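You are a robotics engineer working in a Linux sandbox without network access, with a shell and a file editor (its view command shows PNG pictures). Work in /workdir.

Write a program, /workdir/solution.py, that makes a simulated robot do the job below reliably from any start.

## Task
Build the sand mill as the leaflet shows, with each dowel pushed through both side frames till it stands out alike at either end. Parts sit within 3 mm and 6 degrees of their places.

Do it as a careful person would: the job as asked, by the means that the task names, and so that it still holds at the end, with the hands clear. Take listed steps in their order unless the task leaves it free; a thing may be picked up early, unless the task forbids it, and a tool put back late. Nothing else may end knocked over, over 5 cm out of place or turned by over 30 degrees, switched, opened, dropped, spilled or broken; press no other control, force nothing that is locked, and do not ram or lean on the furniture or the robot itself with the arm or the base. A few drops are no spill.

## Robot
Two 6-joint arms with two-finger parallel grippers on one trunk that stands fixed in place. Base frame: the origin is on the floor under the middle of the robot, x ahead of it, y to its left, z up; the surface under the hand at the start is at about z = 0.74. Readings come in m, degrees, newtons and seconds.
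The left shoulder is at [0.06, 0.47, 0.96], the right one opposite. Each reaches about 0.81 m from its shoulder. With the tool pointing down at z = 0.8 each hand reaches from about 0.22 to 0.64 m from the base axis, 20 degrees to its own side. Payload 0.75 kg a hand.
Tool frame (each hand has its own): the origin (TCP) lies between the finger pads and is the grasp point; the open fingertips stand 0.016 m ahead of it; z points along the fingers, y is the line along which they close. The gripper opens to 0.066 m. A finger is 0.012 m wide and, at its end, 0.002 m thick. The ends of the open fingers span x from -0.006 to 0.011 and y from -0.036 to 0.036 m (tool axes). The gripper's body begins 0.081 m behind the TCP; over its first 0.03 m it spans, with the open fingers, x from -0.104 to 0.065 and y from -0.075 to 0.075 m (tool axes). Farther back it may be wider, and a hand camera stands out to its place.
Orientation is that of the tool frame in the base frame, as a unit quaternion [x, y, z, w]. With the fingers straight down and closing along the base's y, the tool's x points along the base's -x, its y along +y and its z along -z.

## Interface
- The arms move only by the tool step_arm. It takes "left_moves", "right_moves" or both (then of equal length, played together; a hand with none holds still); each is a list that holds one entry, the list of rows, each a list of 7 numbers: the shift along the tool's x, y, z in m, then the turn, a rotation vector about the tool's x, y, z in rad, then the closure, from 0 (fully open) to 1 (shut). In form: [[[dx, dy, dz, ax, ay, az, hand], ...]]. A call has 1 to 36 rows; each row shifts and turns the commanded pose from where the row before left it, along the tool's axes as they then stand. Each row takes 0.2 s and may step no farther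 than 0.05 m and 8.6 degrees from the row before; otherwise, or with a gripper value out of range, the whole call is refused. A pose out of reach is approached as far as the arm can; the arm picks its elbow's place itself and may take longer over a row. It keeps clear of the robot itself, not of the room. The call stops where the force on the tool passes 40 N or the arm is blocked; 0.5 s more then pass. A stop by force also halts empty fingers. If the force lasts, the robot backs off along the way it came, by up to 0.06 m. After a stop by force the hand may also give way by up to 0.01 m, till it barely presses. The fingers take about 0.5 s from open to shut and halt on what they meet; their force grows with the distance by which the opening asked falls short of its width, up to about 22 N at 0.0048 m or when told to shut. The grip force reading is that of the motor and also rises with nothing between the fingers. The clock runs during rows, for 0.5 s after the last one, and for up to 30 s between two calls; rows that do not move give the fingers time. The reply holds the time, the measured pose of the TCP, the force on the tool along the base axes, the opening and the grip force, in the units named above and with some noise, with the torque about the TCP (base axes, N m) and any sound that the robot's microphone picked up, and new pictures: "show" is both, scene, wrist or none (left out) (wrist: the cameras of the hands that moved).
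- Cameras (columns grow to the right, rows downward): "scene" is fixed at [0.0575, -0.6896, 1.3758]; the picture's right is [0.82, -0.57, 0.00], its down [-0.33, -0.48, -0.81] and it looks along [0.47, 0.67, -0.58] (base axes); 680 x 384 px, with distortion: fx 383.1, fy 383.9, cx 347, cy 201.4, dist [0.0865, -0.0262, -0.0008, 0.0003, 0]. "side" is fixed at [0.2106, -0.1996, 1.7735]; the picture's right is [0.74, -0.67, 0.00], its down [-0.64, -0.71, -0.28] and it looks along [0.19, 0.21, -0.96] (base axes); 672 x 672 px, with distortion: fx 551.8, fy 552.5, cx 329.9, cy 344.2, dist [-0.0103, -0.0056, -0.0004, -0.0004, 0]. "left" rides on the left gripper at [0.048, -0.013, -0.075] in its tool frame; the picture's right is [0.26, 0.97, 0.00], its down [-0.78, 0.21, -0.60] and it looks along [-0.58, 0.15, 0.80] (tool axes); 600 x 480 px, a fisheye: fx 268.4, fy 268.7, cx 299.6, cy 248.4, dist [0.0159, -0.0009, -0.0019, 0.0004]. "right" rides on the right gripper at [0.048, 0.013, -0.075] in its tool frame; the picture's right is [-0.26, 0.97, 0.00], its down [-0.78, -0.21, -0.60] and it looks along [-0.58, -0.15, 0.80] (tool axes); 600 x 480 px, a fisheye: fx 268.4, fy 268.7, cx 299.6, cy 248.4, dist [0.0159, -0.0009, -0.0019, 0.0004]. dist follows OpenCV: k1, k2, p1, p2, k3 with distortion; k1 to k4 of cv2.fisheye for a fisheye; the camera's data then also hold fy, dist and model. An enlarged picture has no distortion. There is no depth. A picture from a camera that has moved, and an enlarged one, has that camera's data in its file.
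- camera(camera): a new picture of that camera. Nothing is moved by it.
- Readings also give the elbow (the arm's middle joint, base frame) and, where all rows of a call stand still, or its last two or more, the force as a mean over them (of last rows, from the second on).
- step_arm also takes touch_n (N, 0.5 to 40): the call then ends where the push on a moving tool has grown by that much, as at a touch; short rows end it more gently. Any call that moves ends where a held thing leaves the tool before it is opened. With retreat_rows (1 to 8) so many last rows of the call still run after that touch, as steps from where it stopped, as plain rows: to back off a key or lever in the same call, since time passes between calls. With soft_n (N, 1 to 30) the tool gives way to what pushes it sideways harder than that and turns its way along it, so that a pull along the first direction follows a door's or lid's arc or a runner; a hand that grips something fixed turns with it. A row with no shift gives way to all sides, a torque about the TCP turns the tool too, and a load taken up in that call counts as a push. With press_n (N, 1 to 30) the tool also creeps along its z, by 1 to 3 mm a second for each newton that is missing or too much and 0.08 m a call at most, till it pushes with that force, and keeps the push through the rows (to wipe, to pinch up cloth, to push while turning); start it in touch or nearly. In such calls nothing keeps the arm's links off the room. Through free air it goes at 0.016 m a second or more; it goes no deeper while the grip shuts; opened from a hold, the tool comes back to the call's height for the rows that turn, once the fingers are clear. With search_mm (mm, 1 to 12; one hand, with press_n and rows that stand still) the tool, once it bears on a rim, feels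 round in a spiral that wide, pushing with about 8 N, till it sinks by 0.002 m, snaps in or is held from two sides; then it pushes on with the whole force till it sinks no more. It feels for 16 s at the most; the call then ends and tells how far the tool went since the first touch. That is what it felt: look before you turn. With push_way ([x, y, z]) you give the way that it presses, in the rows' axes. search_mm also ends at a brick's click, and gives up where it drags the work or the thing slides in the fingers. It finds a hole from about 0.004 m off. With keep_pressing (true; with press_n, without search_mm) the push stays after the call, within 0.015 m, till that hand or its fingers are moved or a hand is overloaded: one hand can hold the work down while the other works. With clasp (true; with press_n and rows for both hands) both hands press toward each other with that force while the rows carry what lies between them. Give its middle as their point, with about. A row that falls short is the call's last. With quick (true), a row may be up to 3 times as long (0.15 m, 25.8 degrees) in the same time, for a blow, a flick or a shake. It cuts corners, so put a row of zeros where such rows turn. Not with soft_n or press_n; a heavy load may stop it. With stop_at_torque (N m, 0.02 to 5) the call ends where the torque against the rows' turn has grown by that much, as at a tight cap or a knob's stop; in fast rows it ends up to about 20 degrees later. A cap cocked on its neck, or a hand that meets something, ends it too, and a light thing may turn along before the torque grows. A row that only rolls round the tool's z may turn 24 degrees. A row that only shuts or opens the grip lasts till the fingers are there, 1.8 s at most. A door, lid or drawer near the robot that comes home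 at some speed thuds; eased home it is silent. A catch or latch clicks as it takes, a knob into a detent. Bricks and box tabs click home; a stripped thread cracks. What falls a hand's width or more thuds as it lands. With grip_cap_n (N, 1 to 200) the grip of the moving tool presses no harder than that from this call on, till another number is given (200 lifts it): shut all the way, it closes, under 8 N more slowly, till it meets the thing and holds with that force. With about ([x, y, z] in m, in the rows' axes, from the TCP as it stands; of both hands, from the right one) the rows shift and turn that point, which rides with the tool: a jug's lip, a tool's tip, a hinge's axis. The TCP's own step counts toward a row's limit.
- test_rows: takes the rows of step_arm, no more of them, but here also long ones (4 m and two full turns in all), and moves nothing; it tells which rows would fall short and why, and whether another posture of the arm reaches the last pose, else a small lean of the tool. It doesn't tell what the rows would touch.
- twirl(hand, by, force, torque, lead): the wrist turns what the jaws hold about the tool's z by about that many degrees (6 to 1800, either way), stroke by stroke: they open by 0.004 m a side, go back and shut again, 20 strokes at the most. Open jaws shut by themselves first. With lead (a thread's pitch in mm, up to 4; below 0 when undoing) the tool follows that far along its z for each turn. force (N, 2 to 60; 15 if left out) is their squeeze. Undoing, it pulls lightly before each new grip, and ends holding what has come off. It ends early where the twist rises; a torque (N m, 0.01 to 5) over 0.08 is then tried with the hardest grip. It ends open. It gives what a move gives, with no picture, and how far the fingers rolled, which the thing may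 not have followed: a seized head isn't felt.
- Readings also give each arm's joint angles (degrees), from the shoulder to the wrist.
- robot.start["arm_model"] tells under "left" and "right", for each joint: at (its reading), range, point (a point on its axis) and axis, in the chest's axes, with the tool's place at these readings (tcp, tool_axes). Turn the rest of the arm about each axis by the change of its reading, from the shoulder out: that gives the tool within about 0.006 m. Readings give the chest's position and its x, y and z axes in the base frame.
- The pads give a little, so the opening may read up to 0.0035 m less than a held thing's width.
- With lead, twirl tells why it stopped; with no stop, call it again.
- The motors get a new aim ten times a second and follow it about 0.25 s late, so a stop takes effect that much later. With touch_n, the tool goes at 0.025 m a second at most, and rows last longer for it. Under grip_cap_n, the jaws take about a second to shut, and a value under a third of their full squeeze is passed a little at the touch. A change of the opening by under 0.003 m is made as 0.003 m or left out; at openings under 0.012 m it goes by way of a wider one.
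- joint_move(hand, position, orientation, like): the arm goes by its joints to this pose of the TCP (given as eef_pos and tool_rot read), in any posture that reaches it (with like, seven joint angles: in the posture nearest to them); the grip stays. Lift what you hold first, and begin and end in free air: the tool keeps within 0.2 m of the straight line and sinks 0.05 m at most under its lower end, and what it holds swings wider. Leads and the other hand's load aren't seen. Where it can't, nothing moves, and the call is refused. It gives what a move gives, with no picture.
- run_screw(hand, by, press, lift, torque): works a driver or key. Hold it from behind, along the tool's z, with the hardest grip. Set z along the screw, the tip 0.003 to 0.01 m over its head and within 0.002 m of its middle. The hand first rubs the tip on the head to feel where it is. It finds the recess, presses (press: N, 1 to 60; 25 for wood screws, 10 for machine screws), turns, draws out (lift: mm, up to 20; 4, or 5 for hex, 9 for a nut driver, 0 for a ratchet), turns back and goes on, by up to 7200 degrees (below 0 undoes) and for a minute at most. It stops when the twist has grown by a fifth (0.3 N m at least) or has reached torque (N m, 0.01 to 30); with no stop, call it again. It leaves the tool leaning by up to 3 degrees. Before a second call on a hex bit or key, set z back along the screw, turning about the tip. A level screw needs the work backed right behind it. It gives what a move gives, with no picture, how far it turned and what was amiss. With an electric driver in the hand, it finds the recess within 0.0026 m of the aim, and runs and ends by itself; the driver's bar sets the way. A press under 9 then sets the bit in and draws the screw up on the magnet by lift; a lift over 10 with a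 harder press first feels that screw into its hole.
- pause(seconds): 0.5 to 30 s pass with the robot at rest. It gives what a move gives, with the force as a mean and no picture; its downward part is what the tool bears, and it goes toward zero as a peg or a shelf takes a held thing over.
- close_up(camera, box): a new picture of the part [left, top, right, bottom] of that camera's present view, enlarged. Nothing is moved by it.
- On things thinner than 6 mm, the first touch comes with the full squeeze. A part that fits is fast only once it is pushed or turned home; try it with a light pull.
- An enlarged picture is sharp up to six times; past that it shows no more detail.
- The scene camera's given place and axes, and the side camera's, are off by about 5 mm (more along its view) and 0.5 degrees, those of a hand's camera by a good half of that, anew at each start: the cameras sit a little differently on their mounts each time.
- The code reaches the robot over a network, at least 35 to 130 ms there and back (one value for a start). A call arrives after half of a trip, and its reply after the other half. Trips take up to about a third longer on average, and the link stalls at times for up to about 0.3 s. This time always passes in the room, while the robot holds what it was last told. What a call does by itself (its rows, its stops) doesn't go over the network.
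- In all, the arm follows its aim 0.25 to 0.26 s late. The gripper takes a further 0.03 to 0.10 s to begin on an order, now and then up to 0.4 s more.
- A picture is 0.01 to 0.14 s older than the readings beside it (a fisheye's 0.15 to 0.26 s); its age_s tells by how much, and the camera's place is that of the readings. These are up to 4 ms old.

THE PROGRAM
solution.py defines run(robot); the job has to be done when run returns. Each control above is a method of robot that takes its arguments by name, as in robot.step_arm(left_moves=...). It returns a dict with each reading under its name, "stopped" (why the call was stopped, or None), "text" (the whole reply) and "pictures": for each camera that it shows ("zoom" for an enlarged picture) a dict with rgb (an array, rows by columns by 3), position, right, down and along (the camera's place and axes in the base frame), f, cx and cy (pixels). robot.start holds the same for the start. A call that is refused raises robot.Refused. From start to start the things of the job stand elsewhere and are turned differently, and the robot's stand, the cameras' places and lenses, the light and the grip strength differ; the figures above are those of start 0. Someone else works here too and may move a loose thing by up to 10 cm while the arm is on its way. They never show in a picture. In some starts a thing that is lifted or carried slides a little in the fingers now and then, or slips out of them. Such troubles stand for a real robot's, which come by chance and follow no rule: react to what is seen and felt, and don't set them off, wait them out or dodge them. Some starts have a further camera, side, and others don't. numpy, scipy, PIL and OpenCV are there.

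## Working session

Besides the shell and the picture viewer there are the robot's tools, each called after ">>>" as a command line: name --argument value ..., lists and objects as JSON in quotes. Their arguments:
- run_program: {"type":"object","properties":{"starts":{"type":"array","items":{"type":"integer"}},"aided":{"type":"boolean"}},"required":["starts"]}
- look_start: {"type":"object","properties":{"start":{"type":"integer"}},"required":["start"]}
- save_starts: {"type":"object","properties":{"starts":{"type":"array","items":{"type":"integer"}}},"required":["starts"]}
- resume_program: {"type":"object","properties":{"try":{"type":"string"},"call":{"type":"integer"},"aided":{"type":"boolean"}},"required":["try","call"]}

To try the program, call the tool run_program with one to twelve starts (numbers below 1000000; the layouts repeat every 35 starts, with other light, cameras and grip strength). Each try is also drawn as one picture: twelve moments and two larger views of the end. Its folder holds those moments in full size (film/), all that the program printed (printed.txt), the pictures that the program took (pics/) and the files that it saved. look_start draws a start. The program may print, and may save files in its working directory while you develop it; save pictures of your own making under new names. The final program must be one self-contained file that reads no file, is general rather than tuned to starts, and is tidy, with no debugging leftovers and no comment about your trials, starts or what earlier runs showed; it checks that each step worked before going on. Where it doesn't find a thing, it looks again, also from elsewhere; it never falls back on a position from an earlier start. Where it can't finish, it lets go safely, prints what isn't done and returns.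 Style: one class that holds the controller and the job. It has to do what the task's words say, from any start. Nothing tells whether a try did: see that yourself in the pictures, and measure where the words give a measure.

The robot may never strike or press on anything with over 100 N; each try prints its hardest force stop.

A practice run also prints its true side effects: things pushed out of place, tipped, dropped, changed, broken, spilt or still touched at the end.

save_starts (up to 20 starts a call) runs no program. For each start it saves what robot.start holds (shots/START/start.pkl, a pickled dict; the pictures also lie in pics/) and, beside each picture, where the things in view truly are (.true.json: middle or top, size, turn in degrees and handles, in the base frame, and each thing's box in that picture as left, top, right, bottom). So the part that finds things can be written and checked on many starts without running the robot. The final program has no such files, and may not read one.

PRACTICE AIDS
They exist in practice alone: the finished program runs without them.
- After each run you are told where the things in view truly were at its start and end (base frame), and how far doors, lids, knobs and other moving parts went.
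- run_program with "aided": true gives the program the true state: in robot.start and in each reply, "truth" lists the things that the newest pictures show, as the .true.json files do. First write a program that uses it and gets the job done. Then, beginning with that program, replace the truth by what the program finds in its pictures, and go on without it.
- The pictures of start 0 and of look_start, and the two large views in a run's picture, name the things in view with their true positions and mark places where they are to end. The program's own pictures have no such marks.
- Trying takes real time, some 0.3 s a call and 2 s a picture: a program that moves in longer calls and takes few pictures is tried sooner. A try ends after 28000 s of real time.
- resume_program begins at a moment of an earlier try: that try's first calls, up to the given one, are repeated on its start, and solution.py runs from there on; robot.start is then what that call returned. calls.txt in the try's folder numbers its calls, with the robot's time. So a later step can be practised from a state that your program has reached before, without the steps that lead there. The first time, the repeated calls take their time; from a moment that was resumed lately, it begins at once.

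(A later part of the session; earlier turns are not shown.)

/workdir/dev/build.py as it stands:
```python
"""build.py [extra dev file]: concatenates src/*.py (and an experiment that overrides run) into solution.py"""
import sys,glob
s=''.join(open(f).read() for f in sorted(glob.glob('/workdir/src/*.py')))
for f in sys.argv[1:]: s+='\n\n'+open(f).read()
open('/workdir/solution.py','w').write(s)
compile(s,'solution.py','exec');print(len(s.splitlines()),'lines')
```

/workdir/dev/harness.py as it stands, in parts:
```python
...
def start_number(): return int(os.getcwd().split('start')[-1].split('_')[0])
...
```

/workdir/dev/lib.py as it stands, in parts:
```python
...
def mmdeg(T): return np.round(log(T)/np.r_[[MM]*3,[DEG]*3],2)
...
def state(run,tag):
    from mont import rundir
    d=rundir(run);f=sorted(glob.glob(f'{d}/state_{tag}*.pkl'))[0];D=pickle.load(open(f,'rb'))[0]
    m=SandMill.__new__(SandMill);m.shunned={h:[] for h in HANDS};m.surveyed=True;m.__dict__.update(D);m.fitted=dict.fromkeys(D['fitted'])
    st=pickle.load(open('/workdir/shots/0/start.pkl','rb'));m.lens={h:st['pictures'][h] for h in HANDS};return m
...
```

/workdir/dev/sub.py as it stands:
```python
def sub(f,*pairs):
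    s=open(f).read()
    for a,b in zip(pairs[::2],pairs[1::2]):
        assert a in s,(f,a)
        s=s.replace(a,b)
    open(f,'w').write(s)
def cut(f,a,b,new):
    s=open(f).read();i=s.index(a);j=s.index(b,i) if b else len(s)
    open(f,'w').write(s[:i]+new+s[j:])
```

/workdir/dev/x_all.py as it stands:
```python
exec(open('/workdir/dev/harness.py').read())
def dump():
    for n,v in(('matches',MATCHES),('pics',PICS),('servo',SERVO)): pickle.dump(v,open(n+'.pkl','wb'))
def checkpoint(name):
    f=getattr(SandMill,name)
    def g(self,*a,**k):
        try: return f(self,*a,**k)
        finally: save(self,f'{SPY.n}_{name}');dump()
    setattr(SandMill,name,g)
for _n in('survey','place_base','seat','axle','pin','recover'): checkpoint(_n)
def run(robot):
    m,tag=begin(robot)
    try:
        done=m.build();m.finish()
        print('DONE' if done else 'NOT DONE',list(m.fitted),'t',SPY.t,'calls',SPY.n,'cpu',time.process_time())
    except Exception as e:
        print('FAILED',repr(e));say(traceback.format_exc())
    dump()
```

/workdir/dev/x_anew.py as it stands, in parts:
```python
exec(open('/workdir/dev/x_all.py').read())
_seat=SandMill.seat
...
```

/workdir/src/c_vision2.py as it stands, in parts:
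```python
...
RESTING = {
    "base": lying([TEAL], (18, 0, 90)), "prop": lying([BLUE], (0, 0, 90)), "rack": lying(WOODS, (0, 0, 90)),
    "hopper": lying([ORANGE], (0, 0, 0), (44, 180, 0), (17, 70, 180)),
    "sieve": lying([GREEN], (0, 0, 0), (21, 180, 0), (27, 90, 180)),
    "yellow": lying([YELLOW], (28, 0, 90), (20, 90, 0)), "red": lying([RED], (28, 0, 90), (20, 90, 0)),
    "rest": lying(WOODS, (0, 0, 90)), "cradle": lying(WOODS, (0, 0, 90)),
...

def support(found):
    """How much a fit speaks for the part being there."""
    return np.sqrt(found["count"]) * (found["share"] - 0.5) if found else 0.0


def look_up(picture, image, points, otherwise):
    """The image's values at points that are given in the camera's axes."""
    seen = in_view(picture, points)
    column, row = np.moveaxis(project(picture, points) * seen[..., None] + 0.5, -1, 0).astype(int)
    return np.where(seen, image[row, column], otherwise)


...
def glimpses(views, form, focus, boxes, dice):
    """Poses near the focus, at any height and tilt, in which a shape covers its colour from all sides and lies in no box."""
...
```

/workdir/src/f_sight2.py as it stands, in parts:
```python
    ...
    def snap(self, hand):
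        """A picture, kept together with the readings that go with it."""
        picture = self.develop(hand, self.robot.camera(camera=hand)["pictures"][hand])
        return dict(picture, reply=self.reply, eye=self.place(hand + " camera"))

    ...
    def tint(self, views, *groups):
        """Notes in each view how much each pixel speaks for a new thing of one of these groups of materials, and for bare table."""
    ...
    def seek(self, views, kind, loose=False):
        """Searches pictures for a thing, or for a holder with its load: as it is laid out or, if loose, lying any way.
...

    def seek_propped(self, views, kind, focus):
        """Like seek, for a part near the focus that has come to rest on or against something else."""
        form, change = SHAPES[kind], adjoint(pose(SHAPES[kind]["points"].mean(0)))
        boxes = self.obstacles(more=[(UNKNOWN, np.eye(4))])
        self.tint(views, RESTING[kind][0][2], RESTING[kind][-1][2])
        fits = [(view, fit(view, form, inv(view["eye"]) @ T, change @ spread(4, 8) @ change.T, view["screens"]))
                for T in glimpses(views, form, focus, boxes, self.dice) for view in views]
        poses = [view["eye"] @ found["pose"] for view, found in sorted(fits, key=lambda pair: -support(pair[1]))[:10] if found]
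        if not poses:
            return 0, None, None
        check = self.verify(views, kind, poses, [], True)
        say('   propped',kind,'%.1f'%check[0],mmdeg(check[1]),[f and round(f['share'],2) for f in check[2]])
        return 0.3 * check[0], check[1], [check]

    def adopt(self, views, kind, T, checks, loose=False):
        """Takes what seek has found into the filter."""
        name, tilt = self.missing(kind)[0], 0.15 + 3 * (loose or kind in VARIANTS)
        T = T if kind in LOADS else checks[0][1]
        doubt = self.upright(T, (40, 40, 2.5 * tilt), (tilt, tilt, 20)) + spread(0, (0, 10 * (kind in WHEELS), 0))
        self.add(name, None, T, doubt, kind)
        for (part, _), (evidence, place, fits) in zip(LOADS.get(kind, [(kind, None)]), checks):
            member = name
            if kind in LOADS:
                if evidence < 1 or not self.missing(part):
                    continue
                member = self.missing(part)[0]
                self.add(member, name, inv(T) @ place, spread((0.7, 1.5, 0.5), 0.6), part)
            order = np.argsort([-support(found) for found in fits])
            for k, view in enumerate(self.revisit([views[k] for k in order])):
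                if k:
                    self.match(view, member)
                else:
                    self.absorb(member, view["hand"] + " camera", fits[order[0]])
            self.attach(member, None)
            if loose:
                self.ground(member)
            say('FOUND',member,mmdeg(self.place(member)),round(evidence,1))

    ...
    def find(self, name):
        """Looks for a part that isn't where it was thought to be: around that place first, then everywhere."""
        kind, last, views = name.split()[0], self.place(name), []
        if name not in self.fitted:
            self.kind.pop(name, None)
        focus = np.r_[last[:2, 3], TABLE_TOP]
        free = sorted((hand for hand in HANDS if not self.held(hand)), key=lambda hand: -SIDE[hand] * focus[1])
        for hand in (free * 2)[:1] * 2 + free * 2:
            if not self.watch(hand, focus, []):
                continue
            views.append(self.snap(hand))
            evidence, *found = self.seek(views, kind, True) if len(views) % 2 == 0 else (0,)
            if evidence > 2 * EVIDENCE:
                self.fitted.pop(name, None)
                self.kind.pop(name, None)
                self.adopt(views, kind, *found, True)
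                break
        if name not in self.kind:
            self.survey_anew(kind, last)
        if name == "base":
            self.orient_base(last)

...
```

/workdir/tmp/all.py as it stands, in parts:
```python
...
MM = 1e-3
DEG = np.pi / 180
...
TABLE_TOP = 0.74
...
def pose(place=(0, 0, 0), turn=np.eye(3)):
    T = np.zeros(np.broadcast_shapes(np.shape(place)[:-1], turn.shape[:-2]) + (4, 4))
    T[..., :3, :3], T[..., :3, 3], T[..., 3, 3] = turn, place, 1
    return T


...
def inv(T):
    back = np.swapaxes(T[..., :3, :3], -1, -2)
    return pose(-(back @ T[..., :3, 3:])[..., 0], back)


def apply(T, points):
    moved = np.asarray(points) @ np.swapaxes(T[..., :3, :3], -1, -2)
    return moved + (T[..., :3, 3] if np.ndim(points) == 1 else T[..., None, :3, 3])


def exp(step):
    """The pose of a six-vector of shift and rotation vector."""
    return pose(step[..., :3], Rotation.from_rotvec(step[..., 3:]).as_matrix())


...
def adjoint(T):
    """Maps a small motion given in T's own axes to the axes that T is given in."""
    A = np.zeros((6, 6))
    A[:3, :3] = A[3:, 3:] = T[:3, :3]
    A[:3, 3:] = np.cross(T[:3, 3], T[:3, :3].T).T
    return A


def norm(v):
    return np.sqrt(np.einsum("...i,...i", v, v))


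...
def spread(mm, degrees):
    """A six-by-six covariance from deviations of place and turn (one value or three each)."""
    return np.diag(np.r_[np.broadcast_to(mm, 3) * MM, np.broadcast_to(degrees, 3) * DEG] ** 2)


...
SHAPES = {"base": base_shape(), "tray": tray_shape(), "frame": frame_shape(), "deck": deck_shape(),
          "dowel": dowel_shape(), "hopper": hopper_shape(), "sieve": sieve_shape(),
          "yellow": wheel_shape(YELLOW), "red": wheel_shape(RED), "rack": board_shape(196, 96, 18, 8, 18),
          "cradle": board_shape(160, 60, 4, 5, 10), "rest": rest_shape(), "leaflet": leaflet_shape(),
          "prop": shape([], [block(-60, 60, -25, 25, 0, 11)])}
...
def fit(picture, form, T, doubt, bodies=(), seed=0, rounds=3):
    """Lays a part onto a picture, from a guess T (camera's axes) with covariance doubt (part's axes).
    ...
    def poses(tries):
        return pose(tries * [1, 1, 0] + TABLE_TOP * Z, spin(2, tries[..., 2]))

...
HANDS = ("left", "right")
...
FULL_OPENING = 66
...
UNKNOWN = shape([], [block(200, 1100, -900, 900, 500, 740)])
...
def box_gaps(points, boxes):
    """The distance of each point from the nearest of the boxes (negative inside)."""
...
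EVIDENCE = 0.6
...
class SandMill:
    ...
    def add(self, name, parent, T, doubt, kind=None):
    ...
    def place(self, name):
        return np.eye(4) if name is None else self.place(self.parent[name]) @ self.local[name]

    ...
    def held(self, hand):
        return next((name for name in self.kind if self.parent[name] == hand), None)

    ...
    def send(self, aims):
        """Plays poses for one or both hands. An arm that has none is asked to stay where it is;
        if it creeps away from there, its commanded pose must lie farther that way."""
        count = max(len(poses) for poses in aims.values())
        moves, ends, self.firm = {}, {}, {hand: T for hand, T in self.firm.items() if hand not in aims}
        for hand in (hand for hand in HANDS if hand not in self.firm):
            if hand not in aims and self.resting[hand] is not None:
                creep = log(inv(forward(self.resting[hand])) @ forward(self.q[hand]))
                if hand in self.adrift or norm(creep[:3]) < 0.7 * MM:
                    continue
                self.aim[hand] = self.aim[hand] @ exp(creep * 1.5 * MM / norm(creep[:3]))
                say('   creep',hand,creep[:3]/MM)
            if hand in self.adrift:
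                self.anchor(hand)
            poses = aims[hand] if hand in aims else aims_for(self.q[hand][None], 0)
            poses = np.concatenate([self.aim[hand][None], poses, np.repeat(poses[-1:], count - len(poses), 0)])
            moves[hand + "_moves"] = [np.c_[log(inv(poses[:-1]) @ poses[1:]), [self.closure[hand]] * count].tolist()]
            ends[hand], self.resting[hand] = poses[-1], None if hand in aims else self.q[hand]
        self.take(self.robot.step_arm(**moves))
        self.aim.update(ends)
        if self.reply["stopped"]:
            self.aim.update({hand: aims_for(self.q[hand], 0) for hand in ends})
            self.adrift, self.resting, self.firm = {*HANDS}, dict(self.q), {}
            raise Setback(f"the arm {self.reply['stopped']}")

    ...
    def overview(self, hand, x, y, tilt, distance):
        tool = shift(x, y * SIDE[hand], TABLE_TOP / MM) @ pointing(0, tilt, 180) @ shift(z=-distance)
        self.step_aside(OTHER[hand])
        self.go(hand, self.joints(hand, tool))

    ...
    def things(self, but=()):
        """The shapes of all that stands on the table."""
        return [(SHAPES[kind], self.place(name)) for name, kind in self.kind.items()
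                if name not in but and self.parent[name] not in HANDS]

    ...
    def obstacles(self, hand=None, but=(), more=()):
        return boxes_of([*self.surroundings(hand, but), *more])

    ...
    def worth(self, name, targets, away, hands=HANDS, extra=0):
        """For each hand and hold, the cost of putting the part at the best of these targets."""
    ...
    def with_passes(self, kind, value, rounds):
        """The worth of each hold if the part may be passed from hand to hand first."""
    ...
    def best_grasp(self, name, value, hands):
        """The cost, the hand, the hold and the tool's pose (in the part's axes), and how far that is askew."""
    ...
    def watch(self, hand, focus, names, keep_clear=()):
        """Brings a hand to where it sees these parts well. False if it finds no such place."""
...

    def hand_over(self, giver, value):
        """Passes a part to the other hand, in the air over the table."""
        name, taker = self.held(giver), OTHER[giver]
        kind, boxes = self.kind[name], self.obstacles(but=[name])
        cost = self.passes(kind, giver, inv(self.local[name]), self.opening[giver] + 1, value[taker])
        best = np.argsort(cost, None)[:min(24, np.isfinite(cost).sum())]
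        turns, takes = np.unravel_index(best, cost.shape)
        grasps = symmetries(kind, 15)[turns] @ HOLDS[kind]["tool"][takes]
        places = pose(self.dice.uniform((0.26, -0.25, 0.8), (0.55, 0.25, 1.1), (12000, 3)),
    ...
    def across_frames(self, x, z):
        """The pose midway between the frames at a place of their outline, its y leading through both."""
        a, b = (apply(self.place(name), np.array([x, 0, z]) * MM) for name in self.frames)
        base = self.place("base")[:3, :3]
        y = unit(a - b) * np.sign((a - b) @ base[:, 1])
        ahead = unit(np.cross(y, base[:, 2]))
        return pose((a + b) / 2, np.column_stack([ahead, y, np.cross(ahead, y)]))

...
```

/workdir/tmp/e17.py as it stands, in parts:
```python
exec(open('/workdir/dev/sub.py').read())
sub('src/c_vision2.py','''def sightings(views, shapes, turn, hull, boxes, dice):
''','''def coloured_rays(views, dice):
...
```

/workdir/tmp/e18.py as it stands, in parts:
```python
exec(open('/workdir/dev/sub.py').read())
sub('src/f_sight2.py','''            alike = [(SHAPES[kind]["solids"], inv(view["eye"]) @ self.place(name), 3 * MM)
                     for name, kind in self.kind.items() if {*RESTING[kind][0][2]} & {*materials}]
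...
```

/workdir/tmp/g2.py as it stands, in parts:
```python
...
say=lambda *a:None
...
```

```bash
cd /workdir && export OMP_NUM_THREADS=1 OPENBLAS_NUM_THREADS=1; cat > tmp/e19.py <<'EOF'
exec(open('/workdir/dev/sub.py').read())
cut('src/f_sight2.py','''    def seek_propped(self''','''    def adopt(self''','''    def seek_propped(self, views, kind, focus):
        """Like seek, for a part near the focus that has come to rest on or against something else."""
        form, boxes = SHAPES[kind], self.obstacles(more=[(UNKNOWN, np.eye(4))])
        change = adjoint(pose(form["points"].mean(0)))
        doubt = change @ spread(5, 9) @ change.T
        self.tint(views, RESTING[kind][0][2], RESTING[kind][-1][2])
        starts = [(support(fit(view, form, inv(view["eye"]) @ T, doubt, view["screens"])), T, views[k:] + views[:k])
                  for T in glimpses(views, form, focus, boxes, self.dice) for k, view in enumerate(views)]
        best = (0, None, None)
        for _, T, order in sorted(starts, key=lambda start: -start[0])[:12]:
            T = consensus(order, form, T, doubt)
            fits = [fit(view, form, inv(view["eye"]) @ T, VIEW_ERROR, view["screens"]) for view in views]
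            evidence = sum(map(support, fits))
            say('   propped',kind,'%.1f'%evidence,mmdeg(T),[f and round(float(f['share']),2) for f in fits])
            if evidence / 4 > best[0] and box_gaps(apply(T, form["points"]), boxes).min() > -8 * MM:
                best = (evidence / 4, T, [(evidence, T, fits)])
        return best

''')
sub('src/c_vision2.py','''def look_up(picture''','''def consensus(views, form, T, doubt):
    """The pose of a shape after fitting it in view after view, each leaving less doubt for the next."""
    for view in views * 2:
        found = fit(view, form, inv(view["eye"]) @ T, doubt + VIEW_ERROR, view["screens"])
        if support(found) > 0:
            matrix = np.linalg.solve(np.eye(6) + found["matrix"] @ VIEW_ERROR, found["matrix"])
            T, doubt = view["eye"] @ found["pose"], np.linalg.inv(np.linalg.inv(doubt) + matrix)
    return T


def look_up(picture''','''

def support(found):''','''VIEW_ERROR = spread(0.8, 0.5)


def support(found):''')
EOF
python3 tmp/e19.py; python3 dev/refind.py 73:1018 deck 262 267 659
(python3 tmp/g2.py 0 2 041 042 054 058 067 069 073 > tmp/g2a.txt 2>&1 &  python3 tmp/g2.py 1 2 041 042 054 058 067 069 073 > tmp/g2b.txt 2>&1; wait); cat tmp/g2a.txt tmp/g2b.txt | sort -k3,3 -s | cut -c1-150
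```

```text
6 views, focus [ 0.4088 -0.1694  0.74  ]
   glimpses [0.21 0.16 0.15 0.14 0.12 0.14 0.17 0.18]
   propped deck 3.9 [ 393.54 -122.48  785.99    1.87 -118.24  119.31] [0.41, 0.83, 0.78, 0.65, 0.24, 0.74]
   propped deck 4.3 [ 393.21 -121.91  786.75   89.4     1.23  -12.67] [0.45, 0.8, 0.77, 0.63, 0.28, 0.72]
   propped deck 9.6 [ 392.05 -127.11  785.07   78.37    0.65  -12.03] [0.72, 0.62, 0.61, 0.67, 0.44, 0.95]
   propped deck -12.2 [ 394.6  -121.72  810.43   90.02   10.05  -22.31] [0.16, 0.61, 0.64, 0.22, 0.09, 0.28]
   propped deck -1.1 [ 392.69 -129.12  782.76  -18.86 -129.22 -121.34] [0.29, 0.84, 0.71, 0.37, 0.25, 0.42]
   propped deck 9.6 [ 392.06 -127.11  785.08   78.37    0.65  -12.02] [0.72, 0.62, 0.61, 0.67, 0.44, 0.94]
   propped deck 9.6 [ 392.05 -127.11  785.07   78.37    0.65  -12.03] [0.72, 0.62, 0.61, 0.67, 0.44, 0.94]
   propped deck -12.7 [ 411.53 -123.83  790.     90.12   15.42  -27.42] [0.11, 0.82, 0.7, 0.1, 0.07, 0.21]
   propped deck 2.4 [ 391.86 -122.6   787.22    1.65 -114.85  121.64] [0.41, 0.74, 0.7, 0.67, 0.25, 0.72]
   propped deck 3.3 [ 392.76 -122.12  786.6     1.89 -118.25  119.36] [0.41, 0.78, 0.78, 0.67, 0.24, 0.72]
   propped deck 3.7 [ 392.06 -121.59  787.19   89.32    1.41  -13.48] [0.44, 0.74, 0.77, 0.69, 0.26, 0.73]
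   propped deck 9.6 [ 392.06 -127.11  785.07   78.36    0.65  -12.03] [0.72, 0.62, 0.61, 0.67, 0.44, 0.94]
2.410126510064101 9.105544567108154
middle [ 0.3912 -0.1299  0.7858]
042:62 31 base 2  moved 84 ev 0.0 False 4s
054:69 85 base 2  moved 59 ev 3.3 off 1 mm axis 0 4s
069:105 67 base 2  moved 31 ev 0.0 False 3s
041:55 782 base 6 far moved 36 ev 0.0 False 9s
042:64 171 base 2  moved 76 ev 2.1 off 1 mm axis 0 3s
042:68 66 base 2  moved 56 ev 0.0 False 3s
054:71 899 base 2  moved 1 ev 0.0 False 4s
069:107 1214 base 6 far moved 20 ev 1.3 off 2 mm axis 0 9s
042:65 719 deck 2  moved 300 ev 0.0 False 0s
058:87 1052 deck 1  moved 1 ev 1.4 off 2 mm axis 0 2s
058:87 1094 deck 1  moved 0 ev 1.2 off 0 mm axis 0 2s
058:87 1138 deck 1  moved 1 ev 0.0 False 2s
058:87 1182 deck 1  moved 0 ev 0.0 False 2s
067:96 750 deck 2  moved 142 ev 0.0 False 3s
069:100 642 deck 2  moved 333 ev 0.0 False 0s
058:87 1074 deck 1  moved 1 ev 1.7 off 1 mm axis 0 2s
058:87 1116 deck 1  moved 0 ev 0.8 off 110 mm axis 133 2s
058:87 1160 deck 1  moved 1 ev 1.3 off 1 mm axis 0 2s
041:55 761 dowel 3 2  moved 498 ev 0.0 False 2s
067:92 757 dowel 1 2  moved 53 ev 1.4 off 18 mm axis 157 3s
067:97 260 dowel 4 2  moved 90 ev 0.0 False 3s
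073:1019 308 dowel 4 2  moved 46 ev 1.5 off 3 mm axis 179 3s
041:57 269 dowel 4 2  moved 45 ev 1.9 off 2 mm axis 180 2s
042:66 280 dowel 4 2  moved 158 ev 1.8 off 3 mm axis 1 3s
058:87 835 dowel 2 2  moved 69 ev 1.1 off 5 mm axis 179 3s
067:97 861 dowel 1 2  moved 83 ev 1.8 off 0 mm axis 0 3s
069:104 454 dowel 2 2  moved 78 ev 1.7 off 4 mm axis 180 3s
069:105 642 dowel 3 2  moved 60 ev 2.1 off 16 mm axis 159 3s
073:1017 149 frame 1 6 far moved 37 ev 0.0 False 10s
067:96 1501 hopper 2  moved 3 ev 2.0 off 3 mm axis 1 2s
041:55 980 red 4 far moved 62 ev 0.5 off 0 mm axis 1 5s
042:66 548 red 4  moved 57 ev 1.4 off 1 mm axis 1 5s
067:95 108 red 2  moved 18 ev 1.6 off 3 mm axis 180 3s
067:95 577 red 2  moved 60 ev 1.3 off 4 mm axis 179 2s
069:106 70 red 2  moved 67 ev 1.5 off 1 mm axis 0 2s
058:89 459 red 2  moved 91 ev 1.4 off 0 mm axis 179 3s
067:95 49 red 2  moved 100 ev 0.8 off 3 mm axis 2 3s
067:95 145 red 2  moved 57 ev 1.6 off 6 mm axis 180 2s
073:1017 191 red 2  moved 50 ev 0.9 off 3 mm axis 0 3s
073:1018 511 red 2  moved 104 ev 1.2 off 1 mm axis 179 3s
058:87 24 sieve 2  moved 92 ev 0.0 False 3s
067:93 389 sieve 2  moved 47 ev 0.8 off 5 mm axis 172 3s
041:57 362 yellow 4 far moved 214 ev 2.3 off 17 mm axis 23 5s
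073:1018 238 yellow 2  moved 106 ev 1.6 off 4 mm axis 175 2s
042:61 40 yellow 2  moved 40 ev 1.3 off 3 mm axis 178 2s
067:93 328 yellow 4 far moved 56 ev 1.4 off 3 mm axis 3 5s
067:96 306 yellow 4 far moved 76 ev 0.6 off 5 mm axis 175 4s
```

```bash
cd /workdir && export OMP_NUM_THREADS=1 OPENBLAS_NUM_THREADS=1; cat > tmp/e20.py <<'EOF'
exec(open('/workdir/dev/sub.py').read())
sub('src/f_sight2.py','''            if evidence / 4 > best[0] and box_gaps(apply(T, form["points"]), boxes).min() > -8 * MM:
''','''            if evidence / 2 > best[0] and apply(T, form["points"])[:, 2].min() > TABLE_TOP - 6 * MM:
''','best = (evidence / 4,','best = (evidence / 2,','''        form, boxes = SHAPES[kind], self.obstacles(more=[(UNKNOWN, np.eye(4))])
        change = adjoint(pose(form["points"].mean(0)))
        doubt = change @ spread(5, 9) @ change.T
''','''        form, boxes = SHAPES[kind], self.obstacles(more=[(UNKNOWN, np.eye(4))])
        change = adjoint(pose(form["points"].mean(0)))
        doubt = change @ spread(5, 9) @ change.T
''','''        for hand in (free * 2)[:1] * 2 + free * 2:
            if not self.watch(hand, focus, []):
                continue
            views.append(self.snap(hand))
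            evidence, *found = self.seek(views, kind, True) if len(views) % 2 == 0 else (0,)
            if evidence > 2 * EVIDENCE:
                self.fitted.pop(name, None)
                self.kind.pop(name, None)
                self.adopt(views, kind, *found, True)
                break
        if name not in self.kind:
''','''        evidence = 0
        for hand in (free * 2)[:1] * 2 + free * 2:
            if evidence < 2 * EVIDENCE and self.watch(hand, focus, []):
                views.append(self.snap(hand))
                evidence, *found = self.seek(views, kind, True) if len(views) % 2 == 0 else (0,)
        if evidence < 2 * EVIDENCE and len(views) > 2:
            evidence, *found = self.seek_propped(views, kind, focus)
        if evidence >= 2 * EVIDENCE:
            self.fitted.pop(name, None)
            self.kind.pop(name, None)
            self.adopt(views, kind, *found, True)
        if name not in self.kind:
''')
EOF
python3 tmp/e20.py; cat > tmp/g3.py <<'EOF'
exec(open('/workdir/dev/refind.py').read().split("if __name__")[0])
run='73:1018';m=state(run,'659');name=kind='deck'
m.add('deck',None,exp(np.array([392.05,-127.11,785.07,78.37,0.65,-12.03])*np.r_[[MM]*3,[DEG]*3]),spread(1,1),'deck')
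print(mmdeg(inv(m.place('base'))@m.place('deck')))
val=m.worth('deck',m.across_frames(0,140)[None],47*MM*Z);print({h:np.round(v,1) for h,v in val.items()})
ahead=m.with_passes(kind,val,2);print({h:np.round(v,1) for h,v in ahead.items()})
c,h,j,g,a=m.best_grasp(name,ahead,HANDS);print(c,h,j,None if g is None else (mmdeg(g),mmdeg(a),(m.place(name)@g)[:3,2]))
EOF
python3 tmp/g3.py
```

```text
[ 25.3  -54.4   27.09  78.6    0.43 -12.19]
{'left': array([0.2, 0.2, inf, inf, inf, inf, inf, inf, inf, inf, inf, inf, inf, inf, 1.2, 1.2, 1.3, 1.2, inf, inf, inf, inf, inf, inf, inf, inf, inf, inf, inf, 1.2, inf, inf, inf, inf, inf, inf, inf, inf,
       inf, inf, inf, inf, 2.1, inf, inf, inf, inf, inf, inf, inf, inf, inf, inf, inf, inf, inf, inf, inf, inf, inf, inf, inf, inf, inf, inf, inf, inf, inf, inf, inf]), 'right': array([0.2, 0.2, 0.1, 0.1, 0. , 0. , 0. , 0. , 0.1, 0.1, inf, inf, inf, inf, 1.2, 1.2, 1.1, 1.1, 1. , 1. , 1. , 1. , 1. , 1. , inf, inf, inf, inf, inf, 1.2, 1.1, 1.1, 1. , 1. , 1. , 1. , inf, 1.3,
       inf, inf, inf, inf, 2.1, 2. , 2. , 2. , 2. , 2.2, 2.1, inf, 2.1, 2. , 2. , 2. , 2. , 2. , 2. , inf, inf, inf, inf, inf, inf, inf, 4. , 4. , 4. , 4. , 4. , 4. ])}
{'left': array([ 0.2,  0.2,  inf,  inf,  inf,  inf,  inf,  inf,  inf,  inf,  inf,  inf,  inf,  inf,  1.2,  1.2,  1.3,  1.2, 18.2, 13.9, 18.3, 14.3, 18.6, 18.4, 18.8, 18.6,  inf, 18.9,  inf,  1.2,  inf,  inf,
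        inf,  inf,  8. ,  inf,  7.6,  inf,  7.5,  7.6,  7.4,  7.4,  2.1, 19.6, 15.2, 19.6, 19.5, 19.9, 19.8,  inf, 15.2, 19.6, 15.2, 19.6, 19.5, 19.9, 19.8,  inf, 10.3, 10.4,  inf,  inf, 10.4, 10.3,
       21.1, 17.4,  inf,  inf, 11.1,  inf]), 'right': array([ 0.2,  0.2,  0.1,  0.1,  0. ,  0. ,  0. ,  0. ,  0.1,  0.1,  inf,  inf,  inf,  inf,  1.2,  1.2,  1.1,  1.1,  1. ,  1. ,  1. ,  1. ,  1. ,  1. , 18.6, 18.4,  inf, 18.8, 18.8,  1.2,  1.1,  1.1,
        1. ,  1. ,  1. ,  1. ,  7.6,  1.3,  7.5,  7.6,  7.5,  7.5,  2.1,  2. ,  2. ,  2. ,  2. ,  2.2,  2.1,  inf,  2.1,  2. ,  2. ,  2. ,  2. ,  2. ,  2. ,  inf, 16.6, 16.7,  inf,  inf, 10.6, 10.4,
        4. ,  4. ,  4. ,  4. ,  4. ,  4. ])}
2.926884769763832 right 44 (array([-20.49,  22.  ,  13.69, 178.46,   0.  ,  23.49]), array([0., 0., 0., 0., 0., 0.]), array([ 0.3641,  0.9022, -0.2313]))
```

```bash
cd /workdir && export OMP_NUM_THREADS=1 OPENBLAS_NUM_THREADS=1; cat > dev/x_drop.py <<'EOF'
exec(open('/workdir/dev/x_all.py').read())
LIMIT=3600
import zlib
DICE=np.random.default_rng(start_number())
TODO={n for n in('base','tray','frame 1','frame 2','yellow','red','deck','hopper','sieve','dowel 1','dowel 2','dowel 3','dowel 4') if DICE.random()<{'base':.2,'dowe':.4}.get(n[:4],.55)}
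_send2=SandMill.send
def send2(self,aims,**k):
    (hand,poses),=list(aims.items())[:1];name=self.held(hand);stack=[f.name for f in traceback.extract_stack()]
    if len(aims)==1 and name in TODO and name not in self.fitted and 'travel' in stack and len(poses)>=7:
        mid=apply(self.place(hand+' stand')@poses@self.local[name],SHAPES[self.kind[name]]['points'].mean(0))
        pts=np.vstack([apply(T,f['points']) for f,T in self.things([name]) if f is not SHAPES['leaflet']])
        near=norm(mid[:,None,:2]-pts[:,:2]).min(1)<.03;w=np.where(near,1,.15)[2:-2]
        if DICE.random()<.7*w.mean():
            row=2+DICE.choice(len(w),p=w/w.sum());TODO.discard(name)
            say('INJECT drop',name,hand,np.round(mid[row]/MM),'near' if near[row] else 'free',[s for s in stack if s in('seat','axle','pin','hand_over','move','take_up','step_aside')])
            step=self.robot.r.step_arm;wide=float(np.clip(1-(self.opening[hand]+9)/FULL_OPENING,0,1))
            def cut_short(**moves):
                moves={h:[np.array(v[0])[:row+2]] for h,v in moves.items()};moves[hand+'_moves'][0][max(row-1,0):,6]=wide
                step(**{h:[v[0].tolist()] for h,v in moves.items()})
                out=step(**{hand+'_moves':[[[0,0,0,0,0,0,1.0]]*4]})
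                return dict(out,stopped='stopped: the held thing left the tool')
            real=self.robot.r
            class Proxy:
                def __getattr__(s,k): return cut_short if k=='step_arm' else getattr(real,k)
            self.robot.r=Proxy()
            try: return _send2(self,aims,**k)
            finally:
                self.robot.r=real
                if 'truth' in self.robot.start:
                    t=real.camera(camera='scene').get('truth') or [];word={'yellow':'wheel','red':'wheel'}.get(name,name.split()[0])
                    say('LANDED',*[(x['centre'],x.get('tilt')) for x in t if word in x['name'] and norm(np.subtract(x['centre'][:2],mid[row,:2]))<.25 and 'rack' not in x['name']])
    return _send2(self,aims,**k)
SandMill.send=send2
EOF
sed -n 1,60p dev/dry.py; grep -n "seek\b\|seek_propped\|tint" dev/dry.py dev/final.py
```

```text
"""dry.py LAYOUT.. : the whole job with perfect arms and eyes; env DROP=p drops loads at random"""
import os,sys,traceback,collections
LINES=[]
def say(*a): LINES.append(' '.join(map(str,a)))
exec(open('/workdir/dev/lib.py').read())
np.set_printoptions(precision=1,suppress=True)
def status(m): pass
def fed(*a): pass
DROP=float(os.environ.get('DROP',0))
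class Robot(FakeRobot):
    class Refused(Exception): pass
    def pause(s,seconds): return None
class Dry(SandMill):
    def init(m,s):
        m.N=collections.Counter();m.rng=np.random.default_rng(s);m.notes=[];m.width={};n={};m.truth={}
        P=true_parts(layout_things(s%35));kinds=[k for k,_ in P]
        if 'rack' not in kinds:
            F=[T for k,T in P if k=='frame'];P.append(('rack',pose(np.r_[(F[0]+F[1])[:2,3]/2,.74],F[0][:3,:3])))
        if 'prop' not in kinds: P.append(('prop',dict(P)['deck']@shift(z=-12)))
        for kind,T in P:
            n[kind]=n.get(kind,0)+1
            if kind=='red': kind=WHEELS[(n[kind]+s)%2]
            m.add(kind+(f' {n[kind]}' if kind in NAMES else ''),None,T,spread(.5,.5),kind)
        pts=np.vstack([apply(m.place(k),SHAPES[m.kind[k]]['points']) for k in m.kind])
        x0=min(.25,pts[:,0].min()-.015);y0=min(-.58,pts[:,1].min()-.03);y1=max(.58,pts[:,1].max()+.03)
        m.table=ConvexHull([(x,y) for x in(x0,.95) for y in(y0,y1)]).equations;m.surveyed=True
        m.add('leaflet',None,shift(pts[:,0].max()/MM+30,m.rng.uniform(-100,100),750),spread(1,1),'leaflet')
        m.reply={h+k:0 for h in HANDS for k in('_ft_force',)}
        for h in HANDS: m.put(h,PARKED[h])
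        if s>=35:
            for h in HANDS: m.local[h+' stand']=m.local[h+' stand']@exp(m.rng.normal(0,1,6)*np.r_[[5*MM]*2,3*MM,[.3*DEG]*3])
            m.dice=np.random.default_rng(s)
        if os.environ.get('DECK'):
            x,y,w=eval(os.environ['DECK']);m.local['deck']=shift(x,y,751.5)@about(2,w);m.local['prop']=m.local['deck']@shift(z=-12)
    def put(m,h,q): m.q[h]=q;m.local[h+' arm']=forward(q)
    def take(m,reply):
        if not hasattr(m,'N'): SandMill.take(m,reply)
    def tick(m,t):
        m.N['t']+=t
        for h in HANDS:
            if m.held(h): m.N['laden']+=t
    def follow(m,hand,path,speed=1.,free=True,stay=False):
        m.firm.pop(hand,None);path=np.vstack([m.q[hand],path]);t=pace(path,speed)[-1]*.2+1.4;m.tick(t);name=m.held(hand)
        if name:
            m.N['risk']+=m.load_risk(hand,path).mean()*t
            c=apply(m.tool(hand,path)@m.local[name],SHAPES[m.kind[name]]['points'].mean(0))
            if not within(m.table,c,0).all(): m.notes.append('off:'+name)
            if t>1.9 and m.rng.random()<DROP and m.N['drops']<5 and 'travel' in [f.name for f in traceback.extract_stack()]:
                k=m.rng.integers(len(path));m.put(hand,path[k]);m.drop(hand,name,c[k])
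        m.put(hand,path[-1]);m.resting[hand]=path[-1]
    def drop(m,hand,name,c):
        kind=m.kind[name];ways=RESTING[kind][kind in('frame','deck','dowel'):];ways=ways[:1 if kind=='base' else None]
        i=m.rng.integers(len(ways));m.N['drops']+=1;m.notes.append(f'DROP {name}/{i}')
        for k in range(500):
            T=pose(np.r_[c[:2]+m.rng.normal(0,.02+k*.001,2),TABLE_TOP])@about(2,m.rng.uniform(0,360))@ways[i][0];P=apply(T,SHAPES[kind]['points'])
            if box_gaps(P,boxes_of(m.things([name]))).min()>.004 and within(m.table,P,.01).all(): break
        m.truth[name]=T;say('dropped at',name,mmdeg(T),T[2,:3]);m.opening[hand]=0;raise Setback('the arm stopped: left')
    def find(m,name):
        m.tick(20);m.local[name]=m.truth.pop(name,m.local[name])
    def play(m,h,T,w): m.put(h,m.joints(h,T[-1]))
```

```bash
cd /workdir && python3 dev/build.py dev/x_drop.py; df -h /workdir | tail -1
```

```text
2991 lines
/dev/vda        252G   21G   62G  25% /
```

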